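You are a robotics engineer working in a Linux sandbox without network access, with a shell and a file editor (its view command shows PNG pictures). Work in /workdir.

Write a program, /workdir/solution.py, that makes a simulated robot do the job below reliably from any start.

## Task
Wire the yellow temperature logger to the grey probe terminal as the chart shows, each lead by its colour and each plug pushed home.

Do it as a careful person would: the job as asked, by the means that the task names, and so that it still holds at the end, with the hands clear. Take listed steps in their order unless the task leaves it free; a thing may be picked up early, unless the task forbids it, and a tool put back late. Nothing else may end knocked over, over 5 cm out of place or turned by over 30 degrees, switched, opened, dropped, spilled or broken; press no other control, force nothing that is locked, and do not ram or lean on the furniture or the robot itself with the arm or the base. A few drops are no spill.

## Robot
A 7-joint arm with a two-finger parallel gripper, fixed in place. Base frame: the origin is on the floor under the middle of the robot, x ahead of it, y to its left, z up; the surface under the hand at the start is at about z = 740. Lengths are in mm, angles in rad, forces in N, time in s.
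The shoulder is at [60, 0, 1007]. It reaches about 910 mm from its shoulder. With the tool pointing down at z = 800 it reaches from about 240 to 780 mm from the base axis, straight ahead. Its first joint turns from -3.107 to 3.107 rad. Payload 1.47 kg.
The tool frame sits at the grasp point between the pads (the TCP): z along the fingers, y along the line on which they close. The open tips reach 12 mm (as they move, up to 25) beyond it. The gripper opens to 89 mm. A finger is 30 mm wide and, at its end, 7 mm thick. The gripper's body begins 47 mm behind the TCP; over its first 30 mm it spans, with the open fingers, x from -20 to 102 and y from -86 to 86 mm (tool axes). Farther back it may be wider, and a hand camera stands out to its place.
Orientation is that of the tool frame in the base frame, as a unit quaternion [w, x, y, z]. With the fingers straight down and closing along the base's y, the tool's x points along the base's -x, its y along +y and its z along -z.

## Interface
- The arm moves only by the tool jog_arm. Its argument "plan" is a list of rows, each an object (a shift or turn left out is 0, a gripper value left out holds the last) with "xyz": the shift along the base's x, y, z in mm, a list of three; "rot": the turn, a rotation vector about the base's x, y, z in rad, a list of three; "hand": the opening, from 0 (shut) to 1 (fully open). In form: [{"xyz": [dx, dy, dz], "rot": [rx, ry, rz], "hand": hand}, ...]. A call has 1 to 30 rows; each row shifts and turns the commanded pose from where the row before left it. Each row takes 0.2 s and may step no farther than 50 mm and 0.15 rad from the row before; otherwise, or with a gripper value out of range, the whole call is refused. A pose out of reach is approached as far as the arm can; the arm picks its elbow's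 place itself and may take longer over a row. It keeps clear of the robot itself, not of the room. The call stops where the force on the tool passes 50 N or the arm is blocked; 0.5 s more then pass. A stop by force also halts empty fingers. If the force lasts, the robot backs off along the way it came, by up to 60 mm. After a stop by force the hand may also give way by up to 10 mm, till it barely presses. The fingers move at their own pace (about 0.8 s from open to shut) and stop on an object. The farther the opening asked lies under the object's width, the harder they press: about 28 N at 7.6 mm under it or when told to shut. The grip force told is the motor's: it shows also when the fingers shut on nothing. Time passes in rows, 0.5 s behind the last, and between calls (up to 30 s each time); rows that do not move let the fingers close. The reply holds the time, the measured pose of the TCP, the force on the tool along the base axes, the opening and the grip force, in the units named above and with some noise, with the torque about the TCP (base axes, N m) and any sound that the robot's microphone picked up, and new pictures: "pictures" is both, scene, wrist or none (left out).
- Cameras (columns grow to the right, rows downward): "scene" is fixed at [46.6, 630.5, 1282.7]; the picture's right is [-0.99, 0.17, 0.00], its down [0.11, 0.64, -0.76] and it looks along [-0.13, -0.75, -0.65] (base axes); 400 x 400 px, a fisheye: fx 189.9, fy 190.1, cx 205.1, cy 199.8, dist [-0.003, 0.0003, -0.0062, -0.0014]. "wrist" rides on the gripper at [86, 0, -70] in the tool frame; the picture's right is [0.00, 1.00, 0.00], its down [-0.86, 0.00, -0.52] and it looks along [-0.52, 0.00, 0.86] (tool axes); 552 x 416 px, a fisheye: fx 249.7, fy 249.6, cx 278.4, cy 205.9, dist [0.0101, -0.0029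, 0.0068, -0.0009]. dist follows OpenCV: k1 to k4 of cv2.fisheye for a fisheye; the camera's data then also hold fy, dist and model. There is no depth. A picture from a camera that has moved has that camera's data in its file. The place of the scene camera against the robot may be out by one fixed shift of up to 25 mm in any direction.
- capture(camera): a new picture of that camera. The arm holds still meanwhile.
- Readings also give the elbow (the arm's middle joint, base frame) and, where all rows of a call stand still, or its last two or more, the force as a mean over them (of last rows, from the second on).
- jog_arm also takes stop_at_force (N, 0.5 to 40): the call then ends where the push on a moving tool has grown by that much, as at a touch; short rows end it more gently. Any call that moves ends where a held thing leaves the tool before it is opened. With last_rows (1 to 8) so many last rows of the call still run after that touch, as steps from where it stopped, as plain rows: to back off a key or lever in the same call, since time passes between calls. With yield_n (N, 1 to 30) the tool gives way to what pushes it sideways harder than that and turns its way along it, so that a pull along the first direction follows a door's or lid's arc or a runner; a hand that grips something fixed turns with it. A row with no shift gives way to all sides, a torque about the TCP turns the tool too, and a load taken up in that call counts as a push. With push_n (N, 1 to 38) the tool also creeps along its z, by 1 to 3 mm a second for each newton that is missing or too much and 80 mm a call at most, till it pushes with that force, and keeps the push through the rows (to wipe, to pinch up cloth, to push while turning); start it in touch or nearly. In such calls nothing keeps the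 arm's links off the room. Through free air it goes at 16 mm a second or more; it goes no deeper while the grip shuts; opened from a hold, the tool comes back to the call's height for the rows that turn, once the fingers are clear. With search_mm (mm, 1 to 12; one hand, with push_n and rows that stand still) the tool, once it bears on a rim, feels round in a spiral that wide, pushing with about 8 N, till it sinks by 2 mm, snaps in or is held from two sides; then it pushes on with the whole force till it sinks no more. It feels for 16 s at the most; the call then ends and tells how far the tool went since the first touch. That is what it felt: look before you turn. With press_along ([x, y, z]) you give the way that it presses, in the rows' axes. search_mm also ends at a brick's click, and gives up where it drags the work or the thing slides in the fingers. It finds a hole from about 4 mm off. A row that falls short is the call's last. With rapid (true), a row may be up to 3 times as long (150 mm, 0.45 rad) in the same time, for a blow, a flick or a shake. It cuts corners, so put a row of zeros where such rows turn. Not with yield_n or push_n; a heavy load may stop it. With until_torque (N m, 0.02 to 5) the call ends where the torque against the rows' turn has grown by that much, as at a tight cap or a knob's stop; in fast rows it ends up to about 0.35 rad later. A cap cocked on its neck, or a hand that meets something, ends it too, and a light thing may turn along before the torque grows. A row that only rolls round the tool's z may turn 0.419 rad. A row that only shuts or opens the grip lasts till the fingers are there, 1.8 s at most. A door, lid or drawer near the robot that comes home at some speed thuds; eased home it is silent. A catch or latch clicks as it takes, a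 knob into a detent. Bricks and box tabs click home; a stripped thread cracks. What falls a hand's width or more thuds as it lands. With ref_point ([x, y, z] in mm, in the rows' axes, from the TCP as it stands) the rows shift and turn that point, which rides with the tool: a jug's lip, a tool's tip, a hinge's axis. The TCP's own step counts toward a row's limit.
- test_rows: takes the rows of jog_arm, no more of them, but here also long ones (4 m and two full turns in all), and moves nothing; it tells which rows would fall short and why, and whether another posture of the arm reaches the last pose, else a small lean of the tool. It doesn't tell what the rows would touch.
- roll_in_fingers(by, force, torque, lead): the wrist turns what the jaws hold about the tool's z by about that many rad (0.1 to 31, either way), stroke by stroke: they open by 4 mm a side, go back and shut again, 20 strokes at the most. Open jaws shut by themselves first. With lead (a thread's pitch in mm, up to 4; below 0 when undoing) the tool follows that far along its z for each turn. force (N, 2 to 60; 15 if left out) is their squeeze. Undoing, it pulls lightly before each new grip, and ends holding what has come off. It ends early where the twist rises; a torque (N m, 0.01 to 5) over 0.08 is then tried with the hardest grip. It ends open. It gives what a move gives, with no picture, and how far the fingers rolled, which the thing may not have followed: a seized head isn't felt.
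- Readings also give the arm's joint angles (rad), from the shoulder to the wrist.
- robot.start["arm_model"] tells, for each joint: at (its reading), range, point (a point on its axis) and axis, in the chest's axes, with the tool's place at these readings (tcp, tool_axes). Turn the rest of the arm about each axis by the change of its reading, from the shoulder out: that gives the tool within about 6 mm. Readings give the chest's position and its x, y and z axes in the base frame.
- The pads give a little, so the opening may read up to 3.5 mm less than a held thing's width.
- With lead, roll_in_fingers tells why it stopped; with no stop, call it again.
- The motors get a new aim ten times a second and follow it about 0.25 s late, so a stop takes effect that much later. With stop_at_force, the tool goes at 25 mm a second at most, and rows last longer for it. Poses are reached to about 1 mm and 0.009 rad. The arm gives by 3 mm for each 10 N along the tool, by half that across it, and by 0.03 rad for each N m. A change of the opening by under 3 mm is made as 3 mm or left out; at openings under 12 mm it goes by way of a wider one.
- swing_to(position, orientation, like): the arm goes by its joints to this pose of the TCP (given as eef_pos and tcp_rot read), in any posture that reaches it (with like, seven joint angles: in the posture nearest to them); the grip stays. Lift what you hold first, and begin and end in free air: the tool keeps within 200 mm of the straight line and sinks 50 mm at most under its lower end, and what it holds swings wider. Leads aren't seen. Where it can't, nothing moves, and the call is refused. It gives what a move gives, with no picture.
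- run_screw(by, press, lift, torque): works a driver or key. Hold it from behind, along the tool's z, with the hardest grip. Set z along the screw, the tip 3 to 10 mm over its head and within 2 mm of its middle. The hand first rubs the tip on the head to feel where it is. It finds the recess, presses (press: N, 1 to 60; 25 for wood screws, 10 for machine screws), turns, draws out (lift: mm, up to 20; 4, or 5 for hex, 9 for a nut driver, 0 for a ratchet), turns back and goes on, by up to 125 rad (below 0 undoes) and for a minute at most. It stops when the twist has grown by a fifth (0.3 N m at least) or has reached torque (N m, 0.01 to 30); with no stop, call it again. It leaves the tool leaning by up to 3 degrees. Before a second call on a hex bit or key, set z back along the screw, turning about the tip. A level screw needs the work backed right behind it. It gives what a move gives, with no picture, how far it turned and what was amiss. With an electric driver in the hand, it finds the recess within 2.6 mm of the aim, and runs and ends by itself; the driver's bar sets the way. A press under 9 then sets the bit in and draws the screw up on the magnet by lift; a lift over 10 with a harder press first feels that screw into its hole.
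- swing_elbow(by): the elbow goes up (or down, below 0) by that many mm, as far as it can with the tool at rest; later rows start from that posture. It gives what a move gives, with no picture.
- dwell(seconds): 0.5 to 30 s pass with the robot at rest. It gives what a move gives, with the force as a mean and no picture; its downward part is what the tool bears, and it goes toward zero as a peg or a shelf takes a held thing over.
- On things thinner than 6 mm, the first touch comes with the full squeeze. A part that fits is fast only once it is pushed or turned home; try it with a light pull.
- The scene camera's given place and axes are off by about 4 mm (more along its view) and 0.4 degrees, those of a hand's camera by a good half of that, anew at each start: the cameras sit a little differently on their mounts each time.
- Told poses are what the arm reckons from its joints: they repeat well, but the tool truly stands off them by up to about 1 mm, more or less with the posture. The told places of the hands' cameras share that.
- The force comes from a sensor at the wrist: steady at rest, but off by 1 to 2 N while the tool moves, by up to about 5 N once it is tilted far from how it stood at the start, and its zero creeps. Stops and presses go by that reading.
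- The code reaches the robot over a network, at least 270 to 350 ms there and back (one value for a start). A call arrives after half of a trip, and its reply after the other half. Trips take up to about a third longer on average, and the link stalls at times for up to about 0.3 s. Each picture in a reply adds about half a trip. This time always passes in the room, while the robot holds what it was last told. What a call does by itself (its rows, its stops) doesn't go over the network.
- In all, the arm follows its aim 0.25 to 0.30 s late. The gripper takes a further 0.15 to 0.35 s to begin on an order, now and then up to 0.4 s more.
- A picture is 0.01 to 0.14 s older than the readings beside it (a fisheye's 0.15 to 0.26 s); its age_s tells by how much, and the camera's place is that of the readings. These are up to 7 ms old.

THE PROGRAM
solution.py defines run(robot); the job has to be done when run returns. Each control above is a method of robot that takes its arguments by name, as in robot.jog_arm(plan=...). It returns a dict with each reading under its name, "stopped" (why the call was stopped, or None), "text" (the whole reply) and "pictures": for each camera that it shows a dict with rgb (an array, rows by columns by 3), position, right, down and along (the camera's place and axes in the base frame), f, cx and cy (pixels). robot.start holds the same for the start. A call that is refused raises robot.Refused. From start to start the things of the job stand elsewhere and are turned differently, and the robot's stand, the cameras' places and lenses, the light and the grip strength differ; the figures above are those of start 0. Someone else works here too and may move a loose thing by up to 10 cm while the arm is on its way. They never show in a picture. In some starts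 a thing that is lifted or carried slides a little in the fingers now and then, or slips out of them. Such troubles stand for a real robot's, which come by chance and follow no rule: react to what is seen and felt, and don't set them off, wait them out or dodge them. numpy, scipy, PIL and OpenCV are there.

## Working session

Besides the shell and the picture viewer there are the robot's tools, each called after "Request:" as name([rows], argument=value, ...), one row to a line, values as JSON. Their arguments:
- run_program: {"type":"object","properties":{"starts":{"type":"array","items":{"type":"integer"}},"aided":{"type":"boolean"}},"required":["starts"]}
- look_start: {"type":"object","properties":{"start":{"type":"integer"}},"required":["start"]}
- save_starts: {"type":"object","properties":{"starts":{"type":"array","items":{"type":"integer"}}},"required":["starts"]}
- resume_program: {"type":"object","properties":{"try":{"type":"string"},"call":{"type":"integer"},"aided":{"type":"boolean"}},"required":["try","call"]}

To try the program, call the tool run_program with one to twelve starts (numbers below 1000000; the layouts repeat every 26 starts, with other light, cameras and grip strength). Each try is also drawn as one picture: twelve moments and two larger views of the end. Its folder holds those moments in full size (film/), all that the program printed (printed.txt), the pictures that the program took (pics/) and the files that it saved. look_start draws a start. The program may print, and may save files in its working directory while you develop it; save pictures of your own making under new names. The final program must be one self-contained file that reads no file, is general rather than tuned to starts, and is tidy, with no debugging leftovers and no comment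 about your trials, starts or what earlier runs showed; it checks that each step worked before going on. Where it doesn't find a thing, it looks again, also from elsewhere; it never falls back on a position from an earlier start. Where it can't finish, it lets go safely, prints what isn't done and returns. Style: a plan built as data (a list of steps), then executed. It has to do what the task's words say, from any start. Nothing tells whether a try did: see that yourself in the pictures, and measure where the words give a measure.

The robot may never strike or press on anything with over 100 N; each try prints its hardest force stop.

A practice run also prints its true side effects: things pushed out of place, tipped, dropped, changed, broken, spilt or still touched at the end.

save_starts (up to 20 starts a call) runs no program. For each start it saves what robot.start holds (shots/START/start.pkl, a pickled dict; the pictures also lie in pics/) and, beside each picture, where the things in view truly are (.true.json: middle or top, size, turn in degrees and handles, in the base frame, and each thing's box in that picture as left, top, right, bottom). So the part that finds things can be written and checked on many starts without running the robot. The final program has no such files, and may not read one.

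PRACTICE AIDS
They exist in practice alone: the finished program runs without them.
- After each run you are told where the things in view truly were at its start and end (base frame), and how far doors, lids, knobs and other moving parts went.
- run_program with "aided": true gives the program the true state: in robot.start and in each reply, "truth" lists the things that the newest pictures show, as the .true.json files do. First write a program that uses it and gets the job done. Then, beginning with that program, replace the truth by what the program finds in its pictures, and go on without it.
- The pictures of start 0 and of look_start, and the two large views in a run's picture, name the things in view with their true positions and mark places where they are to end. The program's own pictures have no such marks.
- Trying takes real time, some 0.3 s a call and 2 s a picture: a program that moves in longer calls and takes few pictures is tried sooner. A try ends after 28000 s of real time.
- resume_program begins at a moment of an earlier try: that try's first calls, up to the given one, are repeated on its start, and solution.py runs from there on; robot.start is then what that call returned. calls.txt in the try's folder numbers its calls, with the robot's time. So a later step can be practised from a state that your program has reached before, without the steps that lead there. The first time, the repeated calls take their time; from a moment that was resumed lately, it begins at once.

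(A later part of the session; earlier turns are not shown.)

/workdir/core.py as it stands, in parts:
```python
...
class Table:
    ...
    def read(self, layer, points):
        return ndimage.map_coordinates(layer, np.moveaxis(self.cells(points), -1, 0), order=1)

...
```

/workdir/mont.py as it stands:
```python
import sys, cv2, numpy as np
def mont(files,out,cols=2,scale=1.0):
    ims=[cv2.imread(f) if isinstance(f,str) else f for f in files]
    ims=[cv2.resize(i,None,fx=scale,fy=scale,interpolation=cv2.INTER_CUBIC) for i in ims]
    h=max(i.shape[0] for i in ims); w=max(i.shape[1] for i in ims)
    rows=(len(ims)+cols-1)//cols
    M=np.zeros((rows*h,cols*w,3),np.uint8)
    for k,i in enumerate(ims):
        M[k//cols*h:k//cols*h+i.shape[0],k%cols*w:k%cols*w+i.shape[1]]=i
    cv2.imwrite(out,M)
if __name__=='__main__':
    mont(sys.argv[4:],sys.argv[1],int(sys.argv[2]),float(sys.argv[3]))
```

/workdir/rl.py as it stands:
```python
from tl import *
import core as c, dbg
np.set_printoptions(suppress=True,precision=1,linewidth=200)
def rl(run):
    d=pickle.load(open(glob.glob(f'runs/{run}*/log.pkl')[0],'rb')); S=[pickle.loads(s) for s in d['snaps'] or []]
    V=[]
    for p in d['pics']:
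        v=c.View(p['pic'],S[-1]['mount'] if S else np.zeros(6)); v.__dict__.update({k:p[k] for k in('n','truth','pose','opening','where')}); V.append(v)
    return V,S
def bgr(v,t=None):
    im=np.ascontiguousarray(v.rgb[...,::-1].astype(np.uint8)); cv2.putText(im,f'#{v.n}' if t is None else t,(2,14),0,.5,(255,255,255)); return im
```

View /workdir/v/a.png

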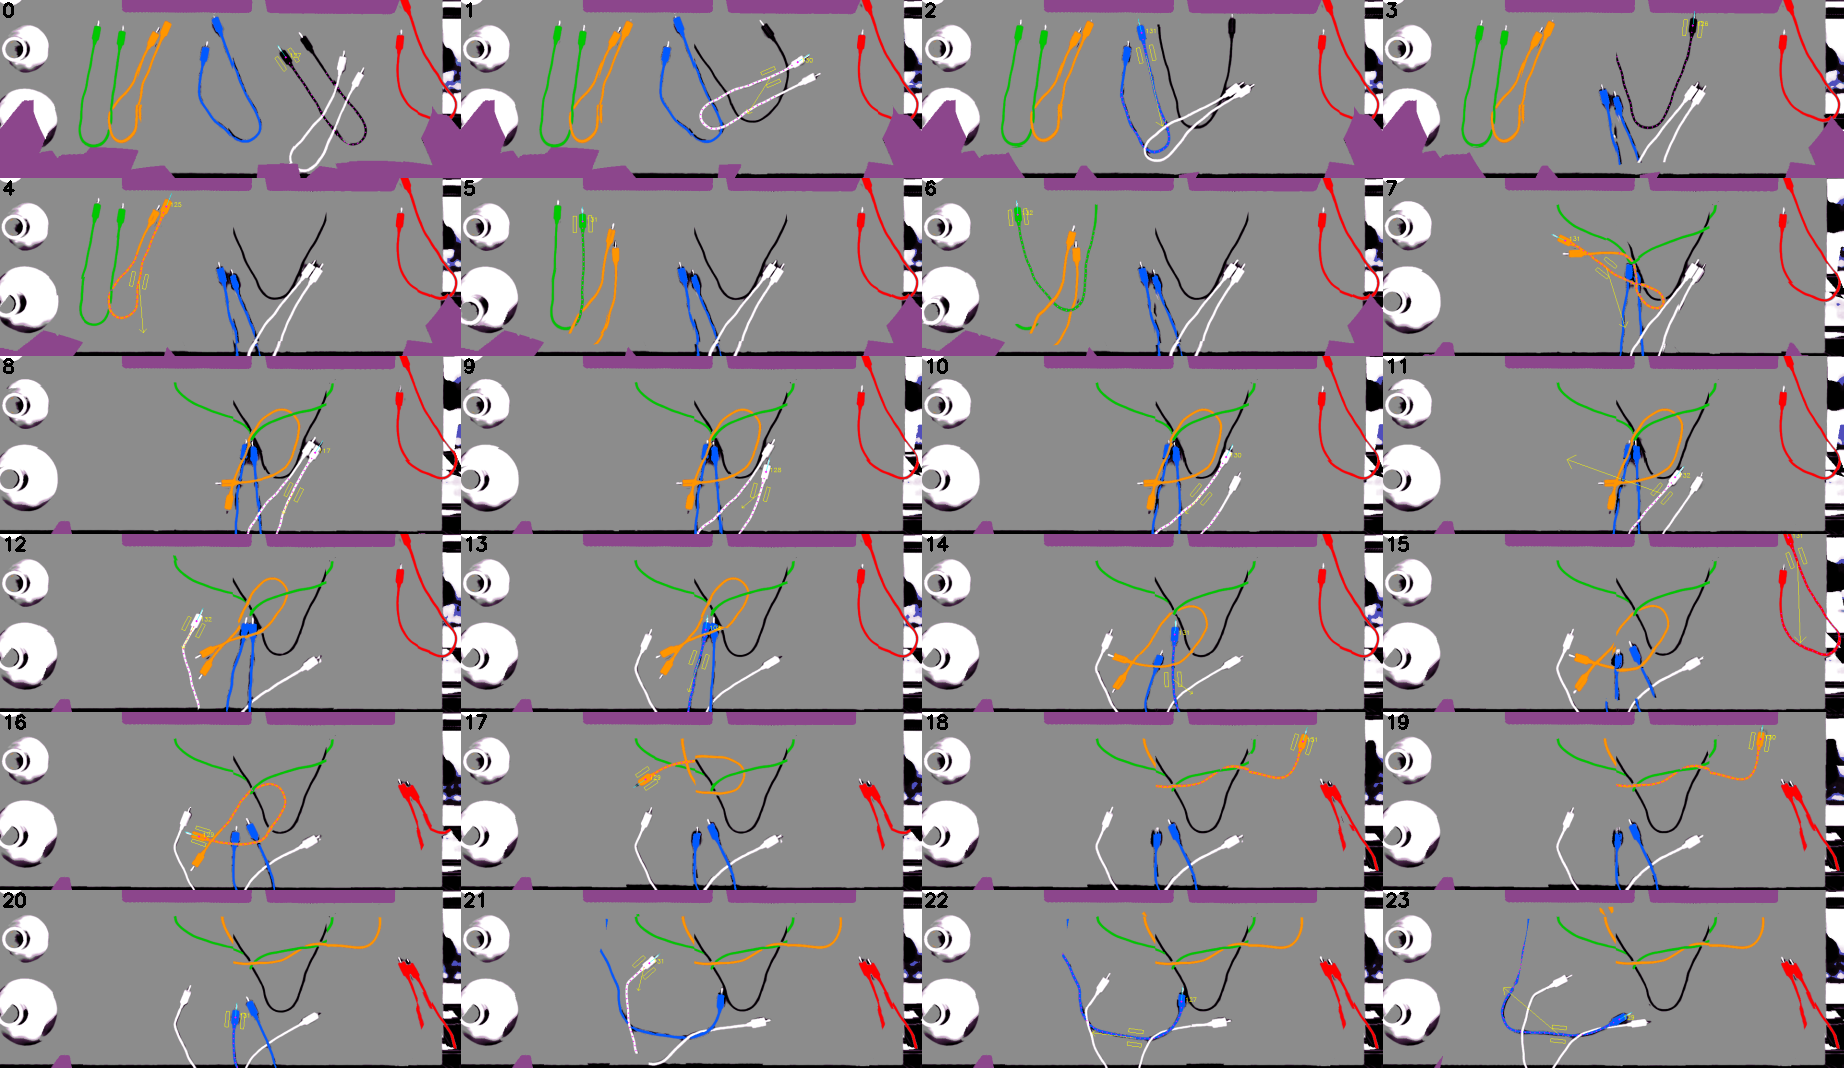

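```bash
cd /workdir && sed -n '/#848 /,/#868 /p' runs/024_start154/log.txt | cut -c1-220; echo; sed -n '/#502 /,/#527 /p' runs/024_start154/log.txt | cut -c1-170 | sed 's/STOP stopped in row/S/; s/: the force on.*//'; echo;  sed -n '/#537 /,/#560 /p' runs/024_start154/log.txt | cut -c1-170 | sed 's/STOP stopped in row/S/; s/: the force on.*//'; echo; sed -n '/#411 /,/#444 /p' runs/024_start162/log.txt | cut -c1-170| sed 's/STOP stopped in row/S/; s/: the force on.*//'
```

```text
   #848 picture 205
tug real=2397 [white at [-86.2 100.9] yaw -1.65 pitch 0.0 open 20.0 clutter 0 score 1.33 cost 230 -> tug [-271.4  143.2]]
   #849 t=1947 rows=3  -> [-85.8 100.6  90.6] w=20.1/0 el=11 F=[ 0.1 -1.3  0.2]   
   #850 t=1948 rows=4  -> [-86.2 101.5  34.6] w=20.1/0 el=12 F=[-0.1 -1.   0.3]   
   #851 t=1952 rows=13 stop_at_force=4 -> [-86.2 100.8 -12. ] w=20.1/0 el=12 F=[-0.1 -1.3  0.2]   
   #852 t=1956 rows=17 stop_at_force=2.5 -> [-86.3 100.7 -19.6] w=20.1/0 el=12 F=[-0.2 -1.5  0.8]  STOP stopped in row 15: the force on the tool chan 
   #853 t=1957 rows=2  -> [-86.2 100.6 -19.6] w=20.1/0 el=12 F=[-0.2 -1.4  0.4]   
   #854 t=1959 rows=3  -> [-86.5 100.6 -18.6] w=3.1/28 el=11 F=[-0.1 -1.4  0.4]   
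   #855 t=1966 rows=21 stop_at_force=3 -> [-225.6  132.6   -3.8] w=3.1/28 el=5 F=[-0.1 -1.6  0.1]   
   #856 t=1969 rows=7 stop_at_force=3 -> [-271.   143.4   -3.9] w=3.1/28 el=3 F=[ 0.2 -1.2 -0.2]   
   #857 t=1972 rows=8 stop_at_force=2.5 -> [-271.4  143.1  -16.3] w=3.1/28 el=3 F=[ 0.1 -1.3  0.3]   
   #858 t=1974 rows=3  -> [-271.4  143.1  -16. ] w=20.1/0 el=3 F=[-0.1 -1.4  0.5]   
   #859 t=1979 rows=19 stop_at_force=5 -> [-271.2  143.1   89.1] w=20.1/0 el=2 F=[-0.3 -1.1 -0.1]   
choose_grasp real=2459
   #860 t=1982 rows=swing  -> [-187.6  132.6   90.1] w=20.1/0 el=6 F=[-0.4 -0.6  1. ]   
   #861 t=1984 rows=3  -> [-187.9  132.7   90.3] w=88.7/0 el=6 F=[-0.4 -0.6  1. ]   
   #862 picture 206
   #863 t=1986 rows=swing  -> [  2.3 167.8  89.9] w=88.7/0 el=-3 F=[-0.9 -0.7  1.2]   
   #864 picture 207
   #865 t=1989 rows=swing  -> [192.4 167.5  89.4] w=88.7/0 el=-0 F=[-1.1 -0.4  1.1]   
   #866 picture 208
   #867 t=1992 rows=swing  -> [392.6 162.6  90.3] w=88.7/0 el=6 F=[-0.6 -0.5  0.8]   
   #868 picture 209

   #502 t=1108 rows=13 stop_at_force=2.5 -> [ -1.7 116.3 -18.1] w=25.1/0 el=-37 F=[-0.3 -1.   0.2]   
   #503 t=1110 rows=3  -> [ -2.  116.2 -17.9] w=14.9/28 el=-37 F=[-0.5 -0.9  0.5]   
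carry real=1408 [orange at [ -0.9 116.2] yaw 2.16 pitch 0.0 open 25.5 clutter 0 score 1.30 cost 0 -> terminal5]
   #504 t=1124 rows=21 stop_at_force=7 -> [246.7  80.2  49.6] w=14.9/28 el=1 F=[-0.7 -0.9  0.3]   
   #505 t=1132 rows=9 stop_at_force=7 -> [401.6  62.7  50.1] w=14.9/28 el=26 F=[-0.8 -0.7 -0.1]   
   #506 picture 134
insert real=1460 [orange at [ -0.9 116.2] yaw 2.16 pitch 0.0 open 25.5 clutter 0 score 1.30 cost 0 -> terminal5]
   #507 t=1135 rows=9 stop_at_force=8 -> [401.   44.3  19. ] w=14.9/28 el=25 F=[-0.5 -1.2  0.2]   
   #508 t=1136 rows=3 stop_at_force=8 -> [401.6  40.4  19. ] w=14.9/28 el=25 F=[-0.4 -0.8  0.3]   
   #509 t=1140 rows=25 stop_at_force=4 -> [401.7  28.9  19.3] w=14.9/28 el=23 F=[-1.1 -1.8  0.2]  S 15
   #510 t=1142 rows=8 push_n=10 yield_n=1 -> [402.1  28.5  17.9] w=14.9/28 el=23 F=[-7.1 -5.6  0.9]   
   #511 t=1156 rows=8 push_n=10 search_mm=5 -> [401.4  26.4  25.1] w=14.9/28 el=21 F=[-6.8 -5.1 -0.3]  S 8: it sank and bears again, or [1.5, 2.0, 7.1]
   #512 t=1158 rows=8 push_n=18 yield_n=1 -> [401.6  25.2  25.6] w=14.9/28 el=20 F=[-12.6  -9.4   2.8]   
   #513 t=1160 rows=6 stop_at_force=1 -> [401.6  25.1  25.6] w=14.9/28 el=20 F=[-0.7 -1.4  0.1]  S 2
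   #514 t=1162 rows=3  -> [401.6  25.2  25.5] w=22.0/0 el=20 F=[-0.1 -1.2  0. ]   
press_from_behind real=1509 the orange plug in socket 6 of the terminal
   #515 t=1163 rows=5  -> [401.4  56.4  19.8] w=22.0/0 el=23 F=[ 0.  -1.2  0.4]   
   #516 t=1165 rows=2  -> [401.7  56.5  19.8] w=22.0/0 el=23 F=[-0.4 -1.   0.4]   
   #517 t=1166 rows=3  -> [401.4  56.6  21. ] w=8.4/0 el=24 F=[-0.4 -1.1  0.4]   
   #518 t=1172 rows=22 stop_at_force=5 -> [402.   34.2  20.2] w=8.4/0 el=21 F=[-0.4 -1.2  0. ]   
   #519 t=1173 rows=3  -> [402.1  39.2  20.2] w=8.4/0 el=22 F=[-0.2 -0.9 -0.1]   
   #520 t=1175 rows=3  -> [402.2  39.1  20.3] w=22.3/0 el=22 F=[-0.2 -0.9 -0.1]   
!! press_from_behind: the orange plug in socket 6 of the terminal is not there
!! insert: the orange plug in socket 6 of the terminal is not there
set_down real=1516 [orange at [ -0.9 116.2] yaw 2.16 pitch 0.0 open 25.5 clutter 0 score 1.30 cost 0 -> terminal5]
   #521 t=1177 rows=3  -> [402.2  39.1  20.3] w=28.5/0 el=22 F=[-0.2 -0.9 -0.1]   
   #522 t=1181 rows=13 stop_at_force=5 -> [402.6  38.8  90. ] w=28.5/0 el=19 F=[-0.6 -1.2 -0.2]   
wire_one_end real=1518 1
choose_grasp real=1518
   #523 t=1183 rows=swing  -> [391.7 162.4  90.3] w=28.5/0 el=5 F=[-0.8 -0.7  0.9]   
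   #524 t=1185 rows=3  -> [391.8 162.   90.3] w=88.7/0 el=5 F=[-0.7 -0.5  1. ]   
   #525 picture 135
   #526 t=1188 rows=swing  -> [192.6 166.7  90.9] w=88.7/0 el=0 F=[-1.  -0.5  0.9]   
   #527 picture 136

   #537 t=1208 rows=12 stop_at_force=2.5 -> [401.7  50.4 -13.8] w=25.1/0 el=26 F=[-0.8 -0.1  1.2]   
   #538 t=1210 rows=3  -> [401.4  50.5 -13.8] w=14.9/28 el=25 F=[-0.8 -0.1  1.3]   
carry real=1540 [orange at [401.7  50.5] yaw -0.30 pitch 0.38 open 25.5 clutter 0 score 1.31 cost 0 -> terminal5]
   #539 t=1216 rows=12 stop_at_force=7 -> [400.5  71.7  54.2] w=14.9/28 el=-1 F=[-1.4 -0.1  1.1]   
   #540 picture 140
insert real=1555 [orange at [401.7  50.5] yaw -0.30 pitch 0.38 open 25.5 clutter 0 score 1.31 cost 0 -> terminal5]
   #541 t=1219 rows=9 stop_at_force=8 -> [402.2  52.1  23.5] w=14.9/28 el=-1 F=[-1.2  0.2  1.4]   
   #542 t=1220 rows=3 stop_at_force=8 -> [400.7  48.5  23.6] w=14.9/28 el=1 F=[-1.3  0.2  1.2]   
   #543 t=1224 rows=25 stop_at_force=4 -> [401.6  37.2  23.4] w=14.9/27 el=2 F=[-1.6 -0.3  1.2]  S 15
   #544 t=1226 rows=8 push_n=10 yield_n=1 -> [402.3  37.   22.9] w=14.9/28 el=3 F=[-7.5 -4.8  2.1]   
   #545 t=1243 rows=8 push_n=10 search_mm=5 -> [400.8  33.7  30. ] w=14.9/28 el=0 F=[-7.5 -4.7  1.1]   [1.6, 3.2, 6.9]
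   #546 t=1246 rows=8 push_n=18 yield_n=1 -> [402.9  33.   29.4] w=14.9/28 el=-11 F=[-11.7 -12.3   3.4]   
   #547 t=1247 rows=6 stop_at_force=1 -> [403.   32.9  29.4] w=14.9/28 el=-12 F=[-2.2 -0.7  0.7]  S 3
   #548 t=1249 rows=3  -> [403.   32.9  29.4] w=22.9/0 el=-12 F=[-1.1 -0.1  1.1]   
press_from_behind real=1611 the orange plug in socket 6 of the terminal
   #549 t=1251 rows=7  -> [401.6  56.4  19.9] w=22.9/0 el=17 F=[-0.1 -1.   0.1]   
   #550 t=1253 rows=2  -> [401.5  56.3  20.1] w=22.9/0 el=17 F=[ 0.  -1.2  0.1]   
   #551 t=1255 rows=3  -> [401.5  56.3  20.1] w=9.3/0 el=17 F=[-0.1 -1.1  0.1]   
   #552 t=1260 rows=22 stop_at_force=5 -> [402.2  34.7  20.3] w=9.3/0 el=16 F=[-0.3 -1.2  0.2]   
   #553 t=1261 rows=3  -> [402.7  39.3  20.2] w=9.3/0 el=16 F=[-0.1 -1.   0.1]   
   #554 t=1263 rows=3  -> [402.6  39.2  20.3] w=22.3/0 el=15 F=[-0.1 -0.8  0.2]   
!! press_from_behind: the orange plug in socket 6 of the terminal is not there
!! insert: the orange plug in socket 6 of the terminal is not there
set_down real=1618 [orange at [401.7  50.5] yaw -0.30 pitch 0.38 open 25.5 clutter 0 score 1.31 cost 0 -> terminal5]
   #555 t=1265 rows=3  -> [402.6  39.2  20.3] w=28.5/0 el=15 F=[-0.2 -0.8  0.2]   
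   #556 t=1268 rows=13 stop_at_force=5 -> [402.3  40.   89.9] w=28.5/0 el=14 F=[-0.1 -0.9 -0.3]   
wire_one_end real=1621 2
choose_grasp real=1621
   #557 t=1271 rows=swing  -> [392.1 162.2  90.8] w=28.5/0 el=5 F=[-0.7 -0.2  1.4]   
   #558 t=1273 rows=3  -> [392.1 161.8  90.4] w=88.7/0 el=5 F=[-0.6  0.1  1.2]   
   #559 picture 141
   #560 t=1276 rows=swing  -> [191.9 167.2  89.6] w=88.7/0 el=0 F=[-0.3 -0.3  0.9]   

   #411 t=960 rows=12 stop_at_force=2.5 -> [ 95.2 146.8 -19.1] w=26.0/0 el=1 F=[-0.1  0.1  0.4]   
   #412 t=962 rows=3  -> [ 95.8 146.2 -19. ] w=14.4/28 el=1 F=[0.2 0.1 0.3]   
carry real=1175 [green at [ 94.6 146.3] yaw 2.06 pitch 0.0 open 25.5 clutter 0 score 1.32 cost 0 -> logger2]
   #413 t=971 rows=21 stop_at_force=7 -> [16.9 83.6 48.4] w=14.4/28 el=30 F=[ 0.1 -0.1  0.3]   
   #414 t=974 rows=6 stop_at_force=7 -> [-20.4  63.9  48.3] w=14.8/28 el=37 F=[ 0.4 -0.4  0.1]   
   #415 picture 96
insert real=1212 [green at [ 94.6 146.3] yaw 2.06 pitch 0.0 open 25.5 clutter 0 score 1.32 cost 0 -> logger2]
   #416 t=977 rows=9 stop_at_force=8 -> [-19.7  43.2  18. ] w=14.4/28 el=33 F=[ 0.6 -0.3  0.3]   
   #417 t=978 rows=3 stop_at_force=8 -> [-20.7  39.9  18.7] w=14.4/28 el=32 F=[ 0.1 -0.2  0.1]   
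   #418 t=981 rows=25 stop_at_force=4 -> [-21.2  31.5  18.2] w=14.4/28 el=28 F=[ 0.  -0.8  0.6]  S 12
   #419 t=984 rows=8 push_n=10 yield_n=1 -> [-22.1  30.9  17.6] w=14.4/28 el=25 F=[-6.5 -6.5  0.9]   
   #420 t=998 rows=8 push_n=10 search_mm=5 -> [-21.5  28.2  21. ] w=14.4/28 el=31 F=[-5.8 -5.5 -1.4]  S 8: it sank and bears again, or [2.5, 1.3, 3.3]
   #421 t=999 rows=6 stop_at_force=1 -> [-21.5  28.3  20.9] w=14.4/28 el=32 F=[-0.4 -1.  -0.4]  S 2
   #422 t=1001 rows=5 stop_at_force=8 -> [-21.3  29.1  21.6] w=14.4/28 el=30 F=[-0.9 -2.   1.6]  S 3
   #423 t=1002 rows=25 stop_at_force=4 -> [-21.2  28.7  21.8] w=14.4/28 el=28 F=[-0.7 -1.5  1.7]  S 2
   #424 t=1004 rows=8 push_n=10 yield_n=1 -> [-21.1  27.7  21.9] w=14.4/28 el=26 F=[-5.4 -6.3  2.6]   
   #425 t=1007 rows=8 push_n=18 yield_n=1 -> [-21.   27.6  21.6] w=14.4/28 el=27 F=[-11.8 -12.8   2.3]   
   #426 t=1008 rows=6 stop_at_force=1 -> [-21.   27.6  21.5] w=14.4/28 el=27 F=[-0.3 -0.2  1.1]  S 2
   #427 t=1010 rows=3  -> [-20.8  27.7  21.4] w=22.4/1 el=27 F=[ 0.4 -0.5  0.5]   
press_from_behind real=1284 the green plug in socket 3 of the logger
   #428 t=1012 rows=5  -> [-21.3  55.8  20.6] w=22.0/0 el=31 F=[0.2 0.3 0.5]   
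   #429 t=1013 rows=2  -> [-20.   55.3  19.4] w=22.0/0 el=32 F=[ 0.  -0.1  0.6]   
   #430 t=1015 rows=3  -> [-20.   55.3  19.5] w=8.4/0 el=32 F=[0.1 0.1 0.5]   
   #431 t=1017 rows=22 stop_at_force=5 -> [-19.4  52.8  19. ] w=8.4/0 el=31 F=[-0.6 -1.1  0.6]  S 7
   #432 t=1020 rows=8 push_n=22 yield_n=1 -> [-16.5  31.3  15.3] w=8.4/0 el=25 F=[-5.2 -6.2 -1.3]   
   #433 t=1022 rows=8 push_n=30 yield_n=1 -> [-16.2  15.   15.7] w=9.2/2 el=21 F=[ -9.6 -11.4   2.4]   
   #434 t=1024 rows=8 push_n=38 yield_n=1 -> [-16.4  14.7  15.9] w=8.8/1 el=19 F=[-25.9 -26.4   3. ]   
   #435 t=1027 rows=8 push_n=38 yield_n=1 -> [-16.3  14.7  15.9] w=8.8/1 el=19 F=[-27.2 -25.6   0.8]   
   #436 t=1028 rows=6 stop_at_force=1 -> [-16.2  14.7  15.9] w=8.4/0 el=19 F=[-2.7 -5.8  3.7]  S 2
   #437 t=1030 rows=3  -> [-16.6  19.4  15.2] w=8.4/0 el=21 F=[0.2 0.4 0.5]   
   #438 t=1032 rows=3  -> [-16.6  19.4  15.4] w=22.4/0 el=21 F=[0.3 0.3 0.5]   
   #439 t=1036 rows=14 stop_at_force=5 -> [-16.5  19.3  90.5] w=22.4/0 el=16 F=[0.5 0.1 0.3]   
wire_one_end real=1312 0
choose_grasp real=1312
   #440 t=1037 rows=swing  -> [-189.3  136.1   91.4] w=22.4/0 el=45 F=[ 1.1 -0.6  0.4]   
   #441 t=1040 rows=3  -> [-189.8  136.6   91. ] w=88.4/0 el=45 F=[ 0.9 -0.3  0.2]   
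   #442 picture 97
   #443 t=1043 rows=swing  -> [  0.6 170.8  91.2] w=88.8/0 el=16 F=[ 0.9 -0.2  0.5]   
   #444 picture 98
```

```bash
cd /workdir && sed -n '/#868 /,/#884 /p' runs/024_start154/log.txt | cut -c1-260; sed -n '/#571 /,/#585 /p' runs/024_start154/log.txt | cut -c1-130; cat > t36.py <<'EOF'
from rl import *
from mont import mont
ims=[]
for run,ks in (('024_start154',[134,140,146,128]),('024_start162',[96,79]),):
    V,S=rl(run)
    for k in ks:
        v=min((v for v in V if v.where=='carry'),key=lambda v:abs(v.n-V[k].n)); ims.append(cv2.resize(bgr(v)[100:340,130:430],None,fx=2,fy=2,interpolation=cv2.INTER_CUBIC))
mont(ims,'v/a.png',3)
EOF
python3 t36.py
```

```text
   #868 picture 209
   REFUSED swing it found no way there; nothing moved
   #869 t=1998 rows=19  -> [-229.3  135.2   89.9] w=88.7/0 el=30 F=[ 0.3 -0.8 -0.3]   
!! choose_grasp: the arm did not get to [157. 728. 873.]: None
wire_one_end real=2474 1
choose_grasp real=2474
   #870 t=2000 rows=swing  -> [-188.3  133.3   89.8] w=88.7/0 el=16 F=[-0.5 -0.2  0.9]   
   #871 picture 210
   #872 t=2003 rows=swing  -> [  2.4 167.7  90.1] w=88.7/0 el=-3 F=[-0.7 -0.4  0.7]   
   #873 picture 211
   #874 t=2006 rows=swing  -> [192.6 167.4  89.9] w=88.7/0 el=-1 F=[-1.  -0.2  1. ]   
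   #875 picture 212
   #876 t=2009 rows=swing  -> [392.3 161.6  89.8] w=88.7/0 el=6 F=[-0.8 -0.5  1. ]   
   #877 picture 213
   REFUSED swing it found no way there; nothing moved
   #878 t=2014 rows=18  -> [-159.4  111.1   89.5] w=88.7/0 el=26 F=[ 0.3 -0.9 -0.9]   
!! choose_grasp: the arm did not get to [205. 715. 873.]: None
wire_one_end real=2488 2
choose_grasp real=2488
   #879 t=2017 rows=swing  -> [-188.3  132.6   90.6] w=88.7/0 el=9 F=[-1.  -0.3  0.8]   
   #880 picture 214
   #881 t=2020 rows=swing  -> [  2.5 167.8  90.4] w=88.7/0 el=-3 F=[-0.9 -0.6  0.8]   
   #882 picture 215
   #883 t=2022 rows=swing  -> [192.4 168.2  90.2] w=88.7/0 el=-1 F=[-0.9 -0.7  0.9]   
   #884 picture 216
   #571 t=1297 rows=12 stop_at_force=2.5 -> [395.4  46.3 -14.9] w=25.7/0 el=21 F=[-0.3 -0.2  1.4]   
   #572 t=1299 rows=3  -> [395.3  46.2 -14.8] w=14.9/28 el=21 F=[-0.4 -0.1  1.4]   
carry real=1643 [orange at [395.7  46.1] yaw -0.17 pitch 0.38 open 25.5 clutter 0 score 1.31 cost 0 -> terminal5]
   #573 t=1305 rows=10 stop_at_force=7 -> [400.9  71.9  53.6] w=14.9/28 el=10 F=[-0.7 -0.1  1.4]   
   #574 picture 146
insert real=1657 [orange at [395.7  46.1] yaw -0.17 pitch 0.38 open 25.5 clutter 0 score 1.31 cost 0 -> terminal5]
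   #575 t=1308 rows=9 stop_at_force=8 -> [401.3  52.3  22.5] w=14.9/28 el=9 F=[-0.8  0.   1.2]   
   #576 t=1309 rows=3 stop_at_force=8 -> [401.8  48.3  23.2] w=14.9/28 el=9 F=[-0.7 -0.2  1. ]   
   #577 t=1313 rows=25 stop_at_force=4 -> [401.8  37.7  22.9] w=14.9/28 el=9 F=[-0.9  0.1  1.4]  STOP stopped in row 14: the force
   #578 t=1315 rows=8 push_n=10 yield_n=1 -> [401.6  34.5  23.8] w=14.9/29 el=10 F=[-6.8 -4.2  2.8]   
   #579 t=1318 rows=8 push_n=18 yield_n=1 -> [401.8  29.6  21.6] w=14.9/28 el=8 F=[-12.   -8.2   1.9]   
   #580 t=1319 rows=6 stop_at_force=1 -> [401.8  29.   21.6] w=14.9/28 el=8 F=[-1.  -0.3  0.8]  STOP stopped in row 2: the force o
   #581 t=1321 rows=3  -> [401.8  29.   21.6] w=22.3/0 el=8 F=[-0.9 -0.2  1.1]   
press_from_behind real=1682 the orange plug in socket 6 of the terminal
   #582 t=1323 rows=6  -> [401.8  57.1  20.2] w=22.3/0 el=28 F=[-0.6 -0.8 -0.3]   
   #583 t=1324 rows=2  -> [400.9  56.5  19.9] w=22.3/0 el=28 F=[-0.5 -0.9  0. ]   
   #584 t=1326 rows=3  -> [401.   56.4  19.8] w=9.3/0 el=27 F=[-0.4 -1.1  0.1]   
   #585 t=1329 rows=22 stop_at_force=5 -> [401.6  46.7  19. ] w=9.3/0 el=26 F=[-1.1 -1.3  0.2]  STOP stopped in row 13: the force 
```

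View /workdir/v/a.png

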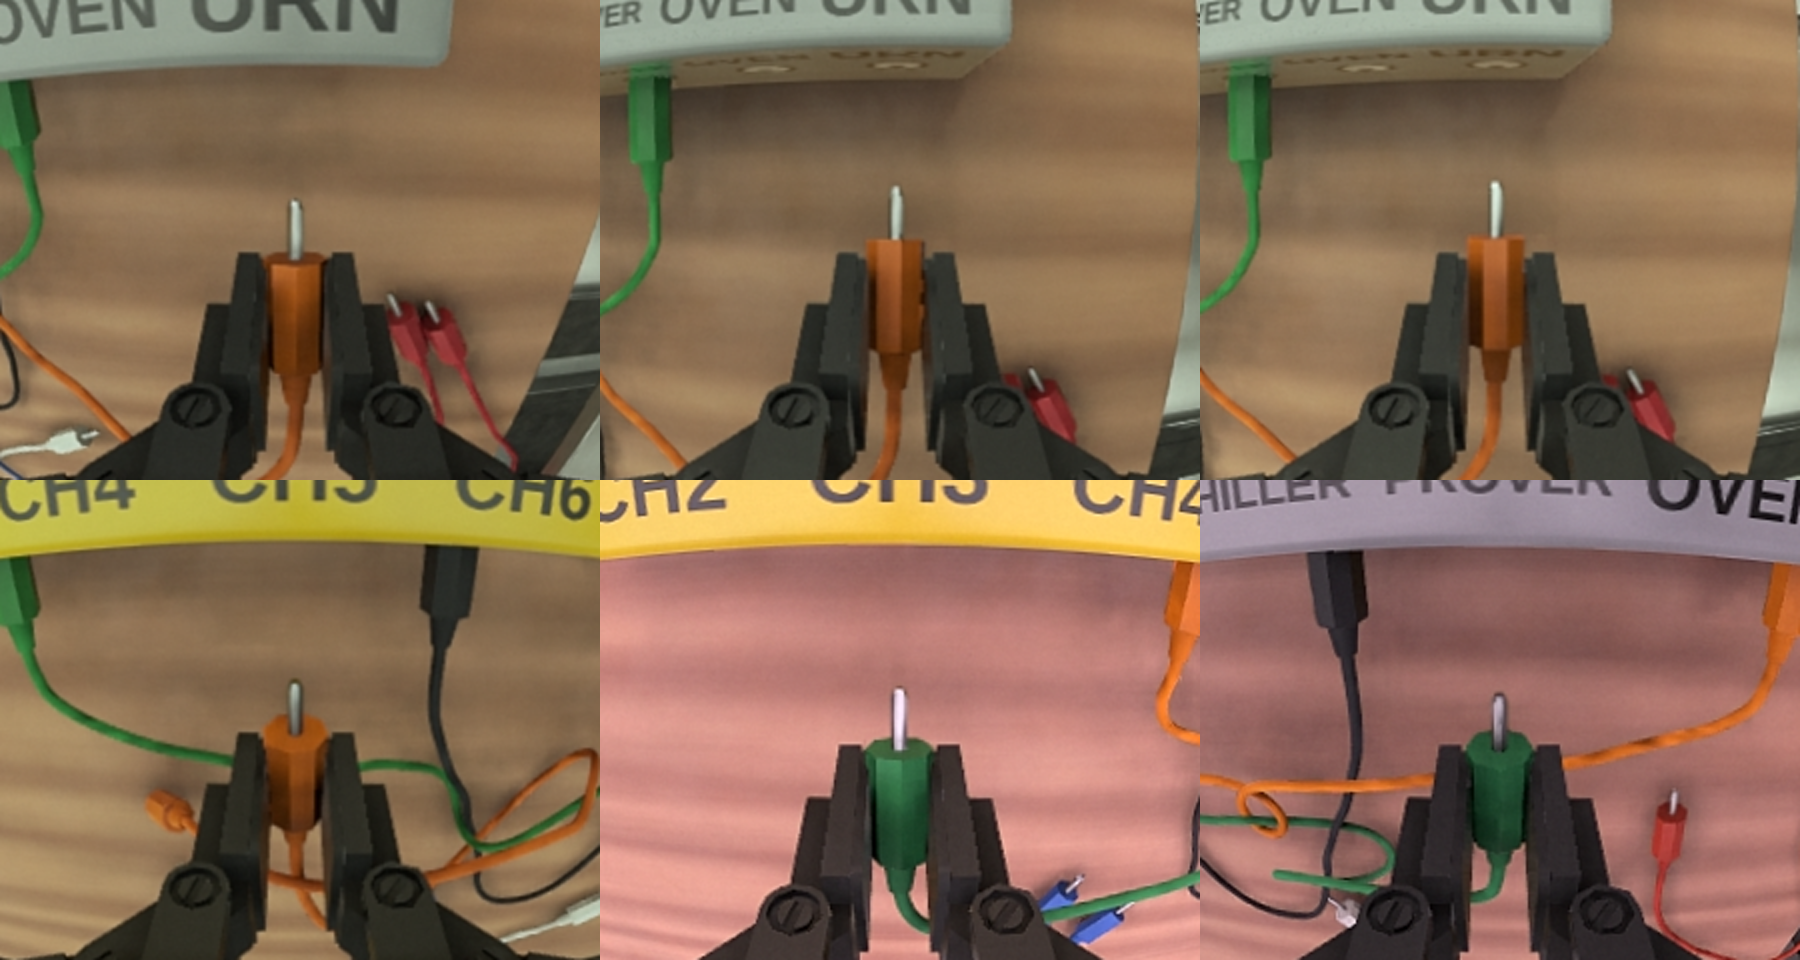

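```bash
cd /workdir && cat > t37.py <<'EOF'
import re,glob,sys,numpy as np, core as c
R=[]
for run in sys.argv[1:]:
  for f in sorted(glob.glob(f'runs/{run}*/log.txt')):
    for blk in re.split(r'\n(?=insert real)',open(f).read())[1:]:
        blk=blk.split('choose_grasp')[0].split('\ninspect')[0]; p=float(re.search(r'pitch (\S+)',blk)[1])
        face=c.PIN+14-(c.GRIP_AHEAD-c.FINGER_TIP*np.sin(p)-15*np.cos(p)); a=blk.split('press_from_behind')[0]
        def d(pat):
            m=re.findall(pat+r' -> \[(.*?)\](.*)',a)
            return (face-float(m[-1][0].split()[1]),'snap' in m[-1][1]) if m else (np.nan,False)
        t,p10,p18=d('rows=25 stop_at_force=4'),d('push_n=10 yield_n=1'),d('push_n=18 yield_n=1')
        fk=re.findall(r'push_n=(?:22|30|38) yield_n=1 -> \[(.*?)\]',blk); ft=re.findall(r'rows=22 stop_at_force=5 -> \[(.*?)\]',blk)
        R.append([int(f.split('start')[1][:3]),p,t[0],p10[0],p18[0],'snap' in a,'search' in a,'snap' in blk,float(ft[0].split()[1]) if ft else np.nan,float(fk[-1].split()[1]) if fk else np.nan])
R=np.array(R,float); np.set_printoptions(suppress=True,precision=1,linewidth=200); print(len(R))
ok=(R[:,7]==1)&(R[:,6]==0); q=[0,2,10,50,90,100]
print('touch',np.nanpercentile(R[ok,2],q),'10N',np.nanpercentile(R[ok,3],q))
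print('18N snapped',np.nanpercentile(R[ok&(R[:,5]==1),4],q),'18N not snapped',np.nanpercentile(R[ok&(R[:,5]==0),4],q))
print('fork touch',np.nanpercentile(R[ok,8],q),'fork end',np.nanpercentile(R[ok,9],q))
print(R[~ok])
EOF
python3 t37.py 023 024 022_start14[24-9] 022_start15; cat > ms.py <<'EOF'
import cv2,glob,sys
from mont import mont
ims=[]
for a in sys.argv[1:]:
    r,lo,hi=a.split(':'); d=glob.glob(f'runs/{r}*')[0]
    for i in range(int(lo),int(hi)+1):
        im=cv2.imread(f'{d}/map{i:02d}.png')
        if im is None: break
        im=cv2.resize(im[110:480,150:990],None,fx=.55,fy=.55,interpolation=cv2.INTER_AREA); cv2.putText(im,f'{r[-3:]}/{i}',(2,16),0,.5,(255,255,255),2); ims.append(im)
mont(ims,'v/a.png',4)
EOF
python3 ms.py 024_start159:3:20 024_start162:6:15
```

```text
266
touch [-0.8  0.3  1.9  4.3  6.9  9.8] 10N [ 4.3  6.4  7.4  8.9 10.9 14.7]
18N snapped [ 9.4  9.8 12.4 13.9 14.7 15.6] 18N not snapped [ 6.2  7.6  8.6  9.7 11.2 16.8]
fork touch [41.9 42.8 43.9 45.8 47.4 51.7] fork end [38.1 39.4 39.5 40.6 41.6 44.6]
[[154.    0.    2.6   3.    6.3   0.    1.    0.   34.2   nan]
 [154.    0.4   2.6   2.8   6.8   0.    1.    0.   34.7   nan]
 [159.    0.    0.4   3.3   5.    0.    1.    1.   51.7  41.8]
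 [160.    0.   -0.7   2.6   6.3   0.    1.    1.   47.5  40.9]
 [162.    0.    2.8   3.8   3.9   0.    1.    0.   52.8  14.7]]
```

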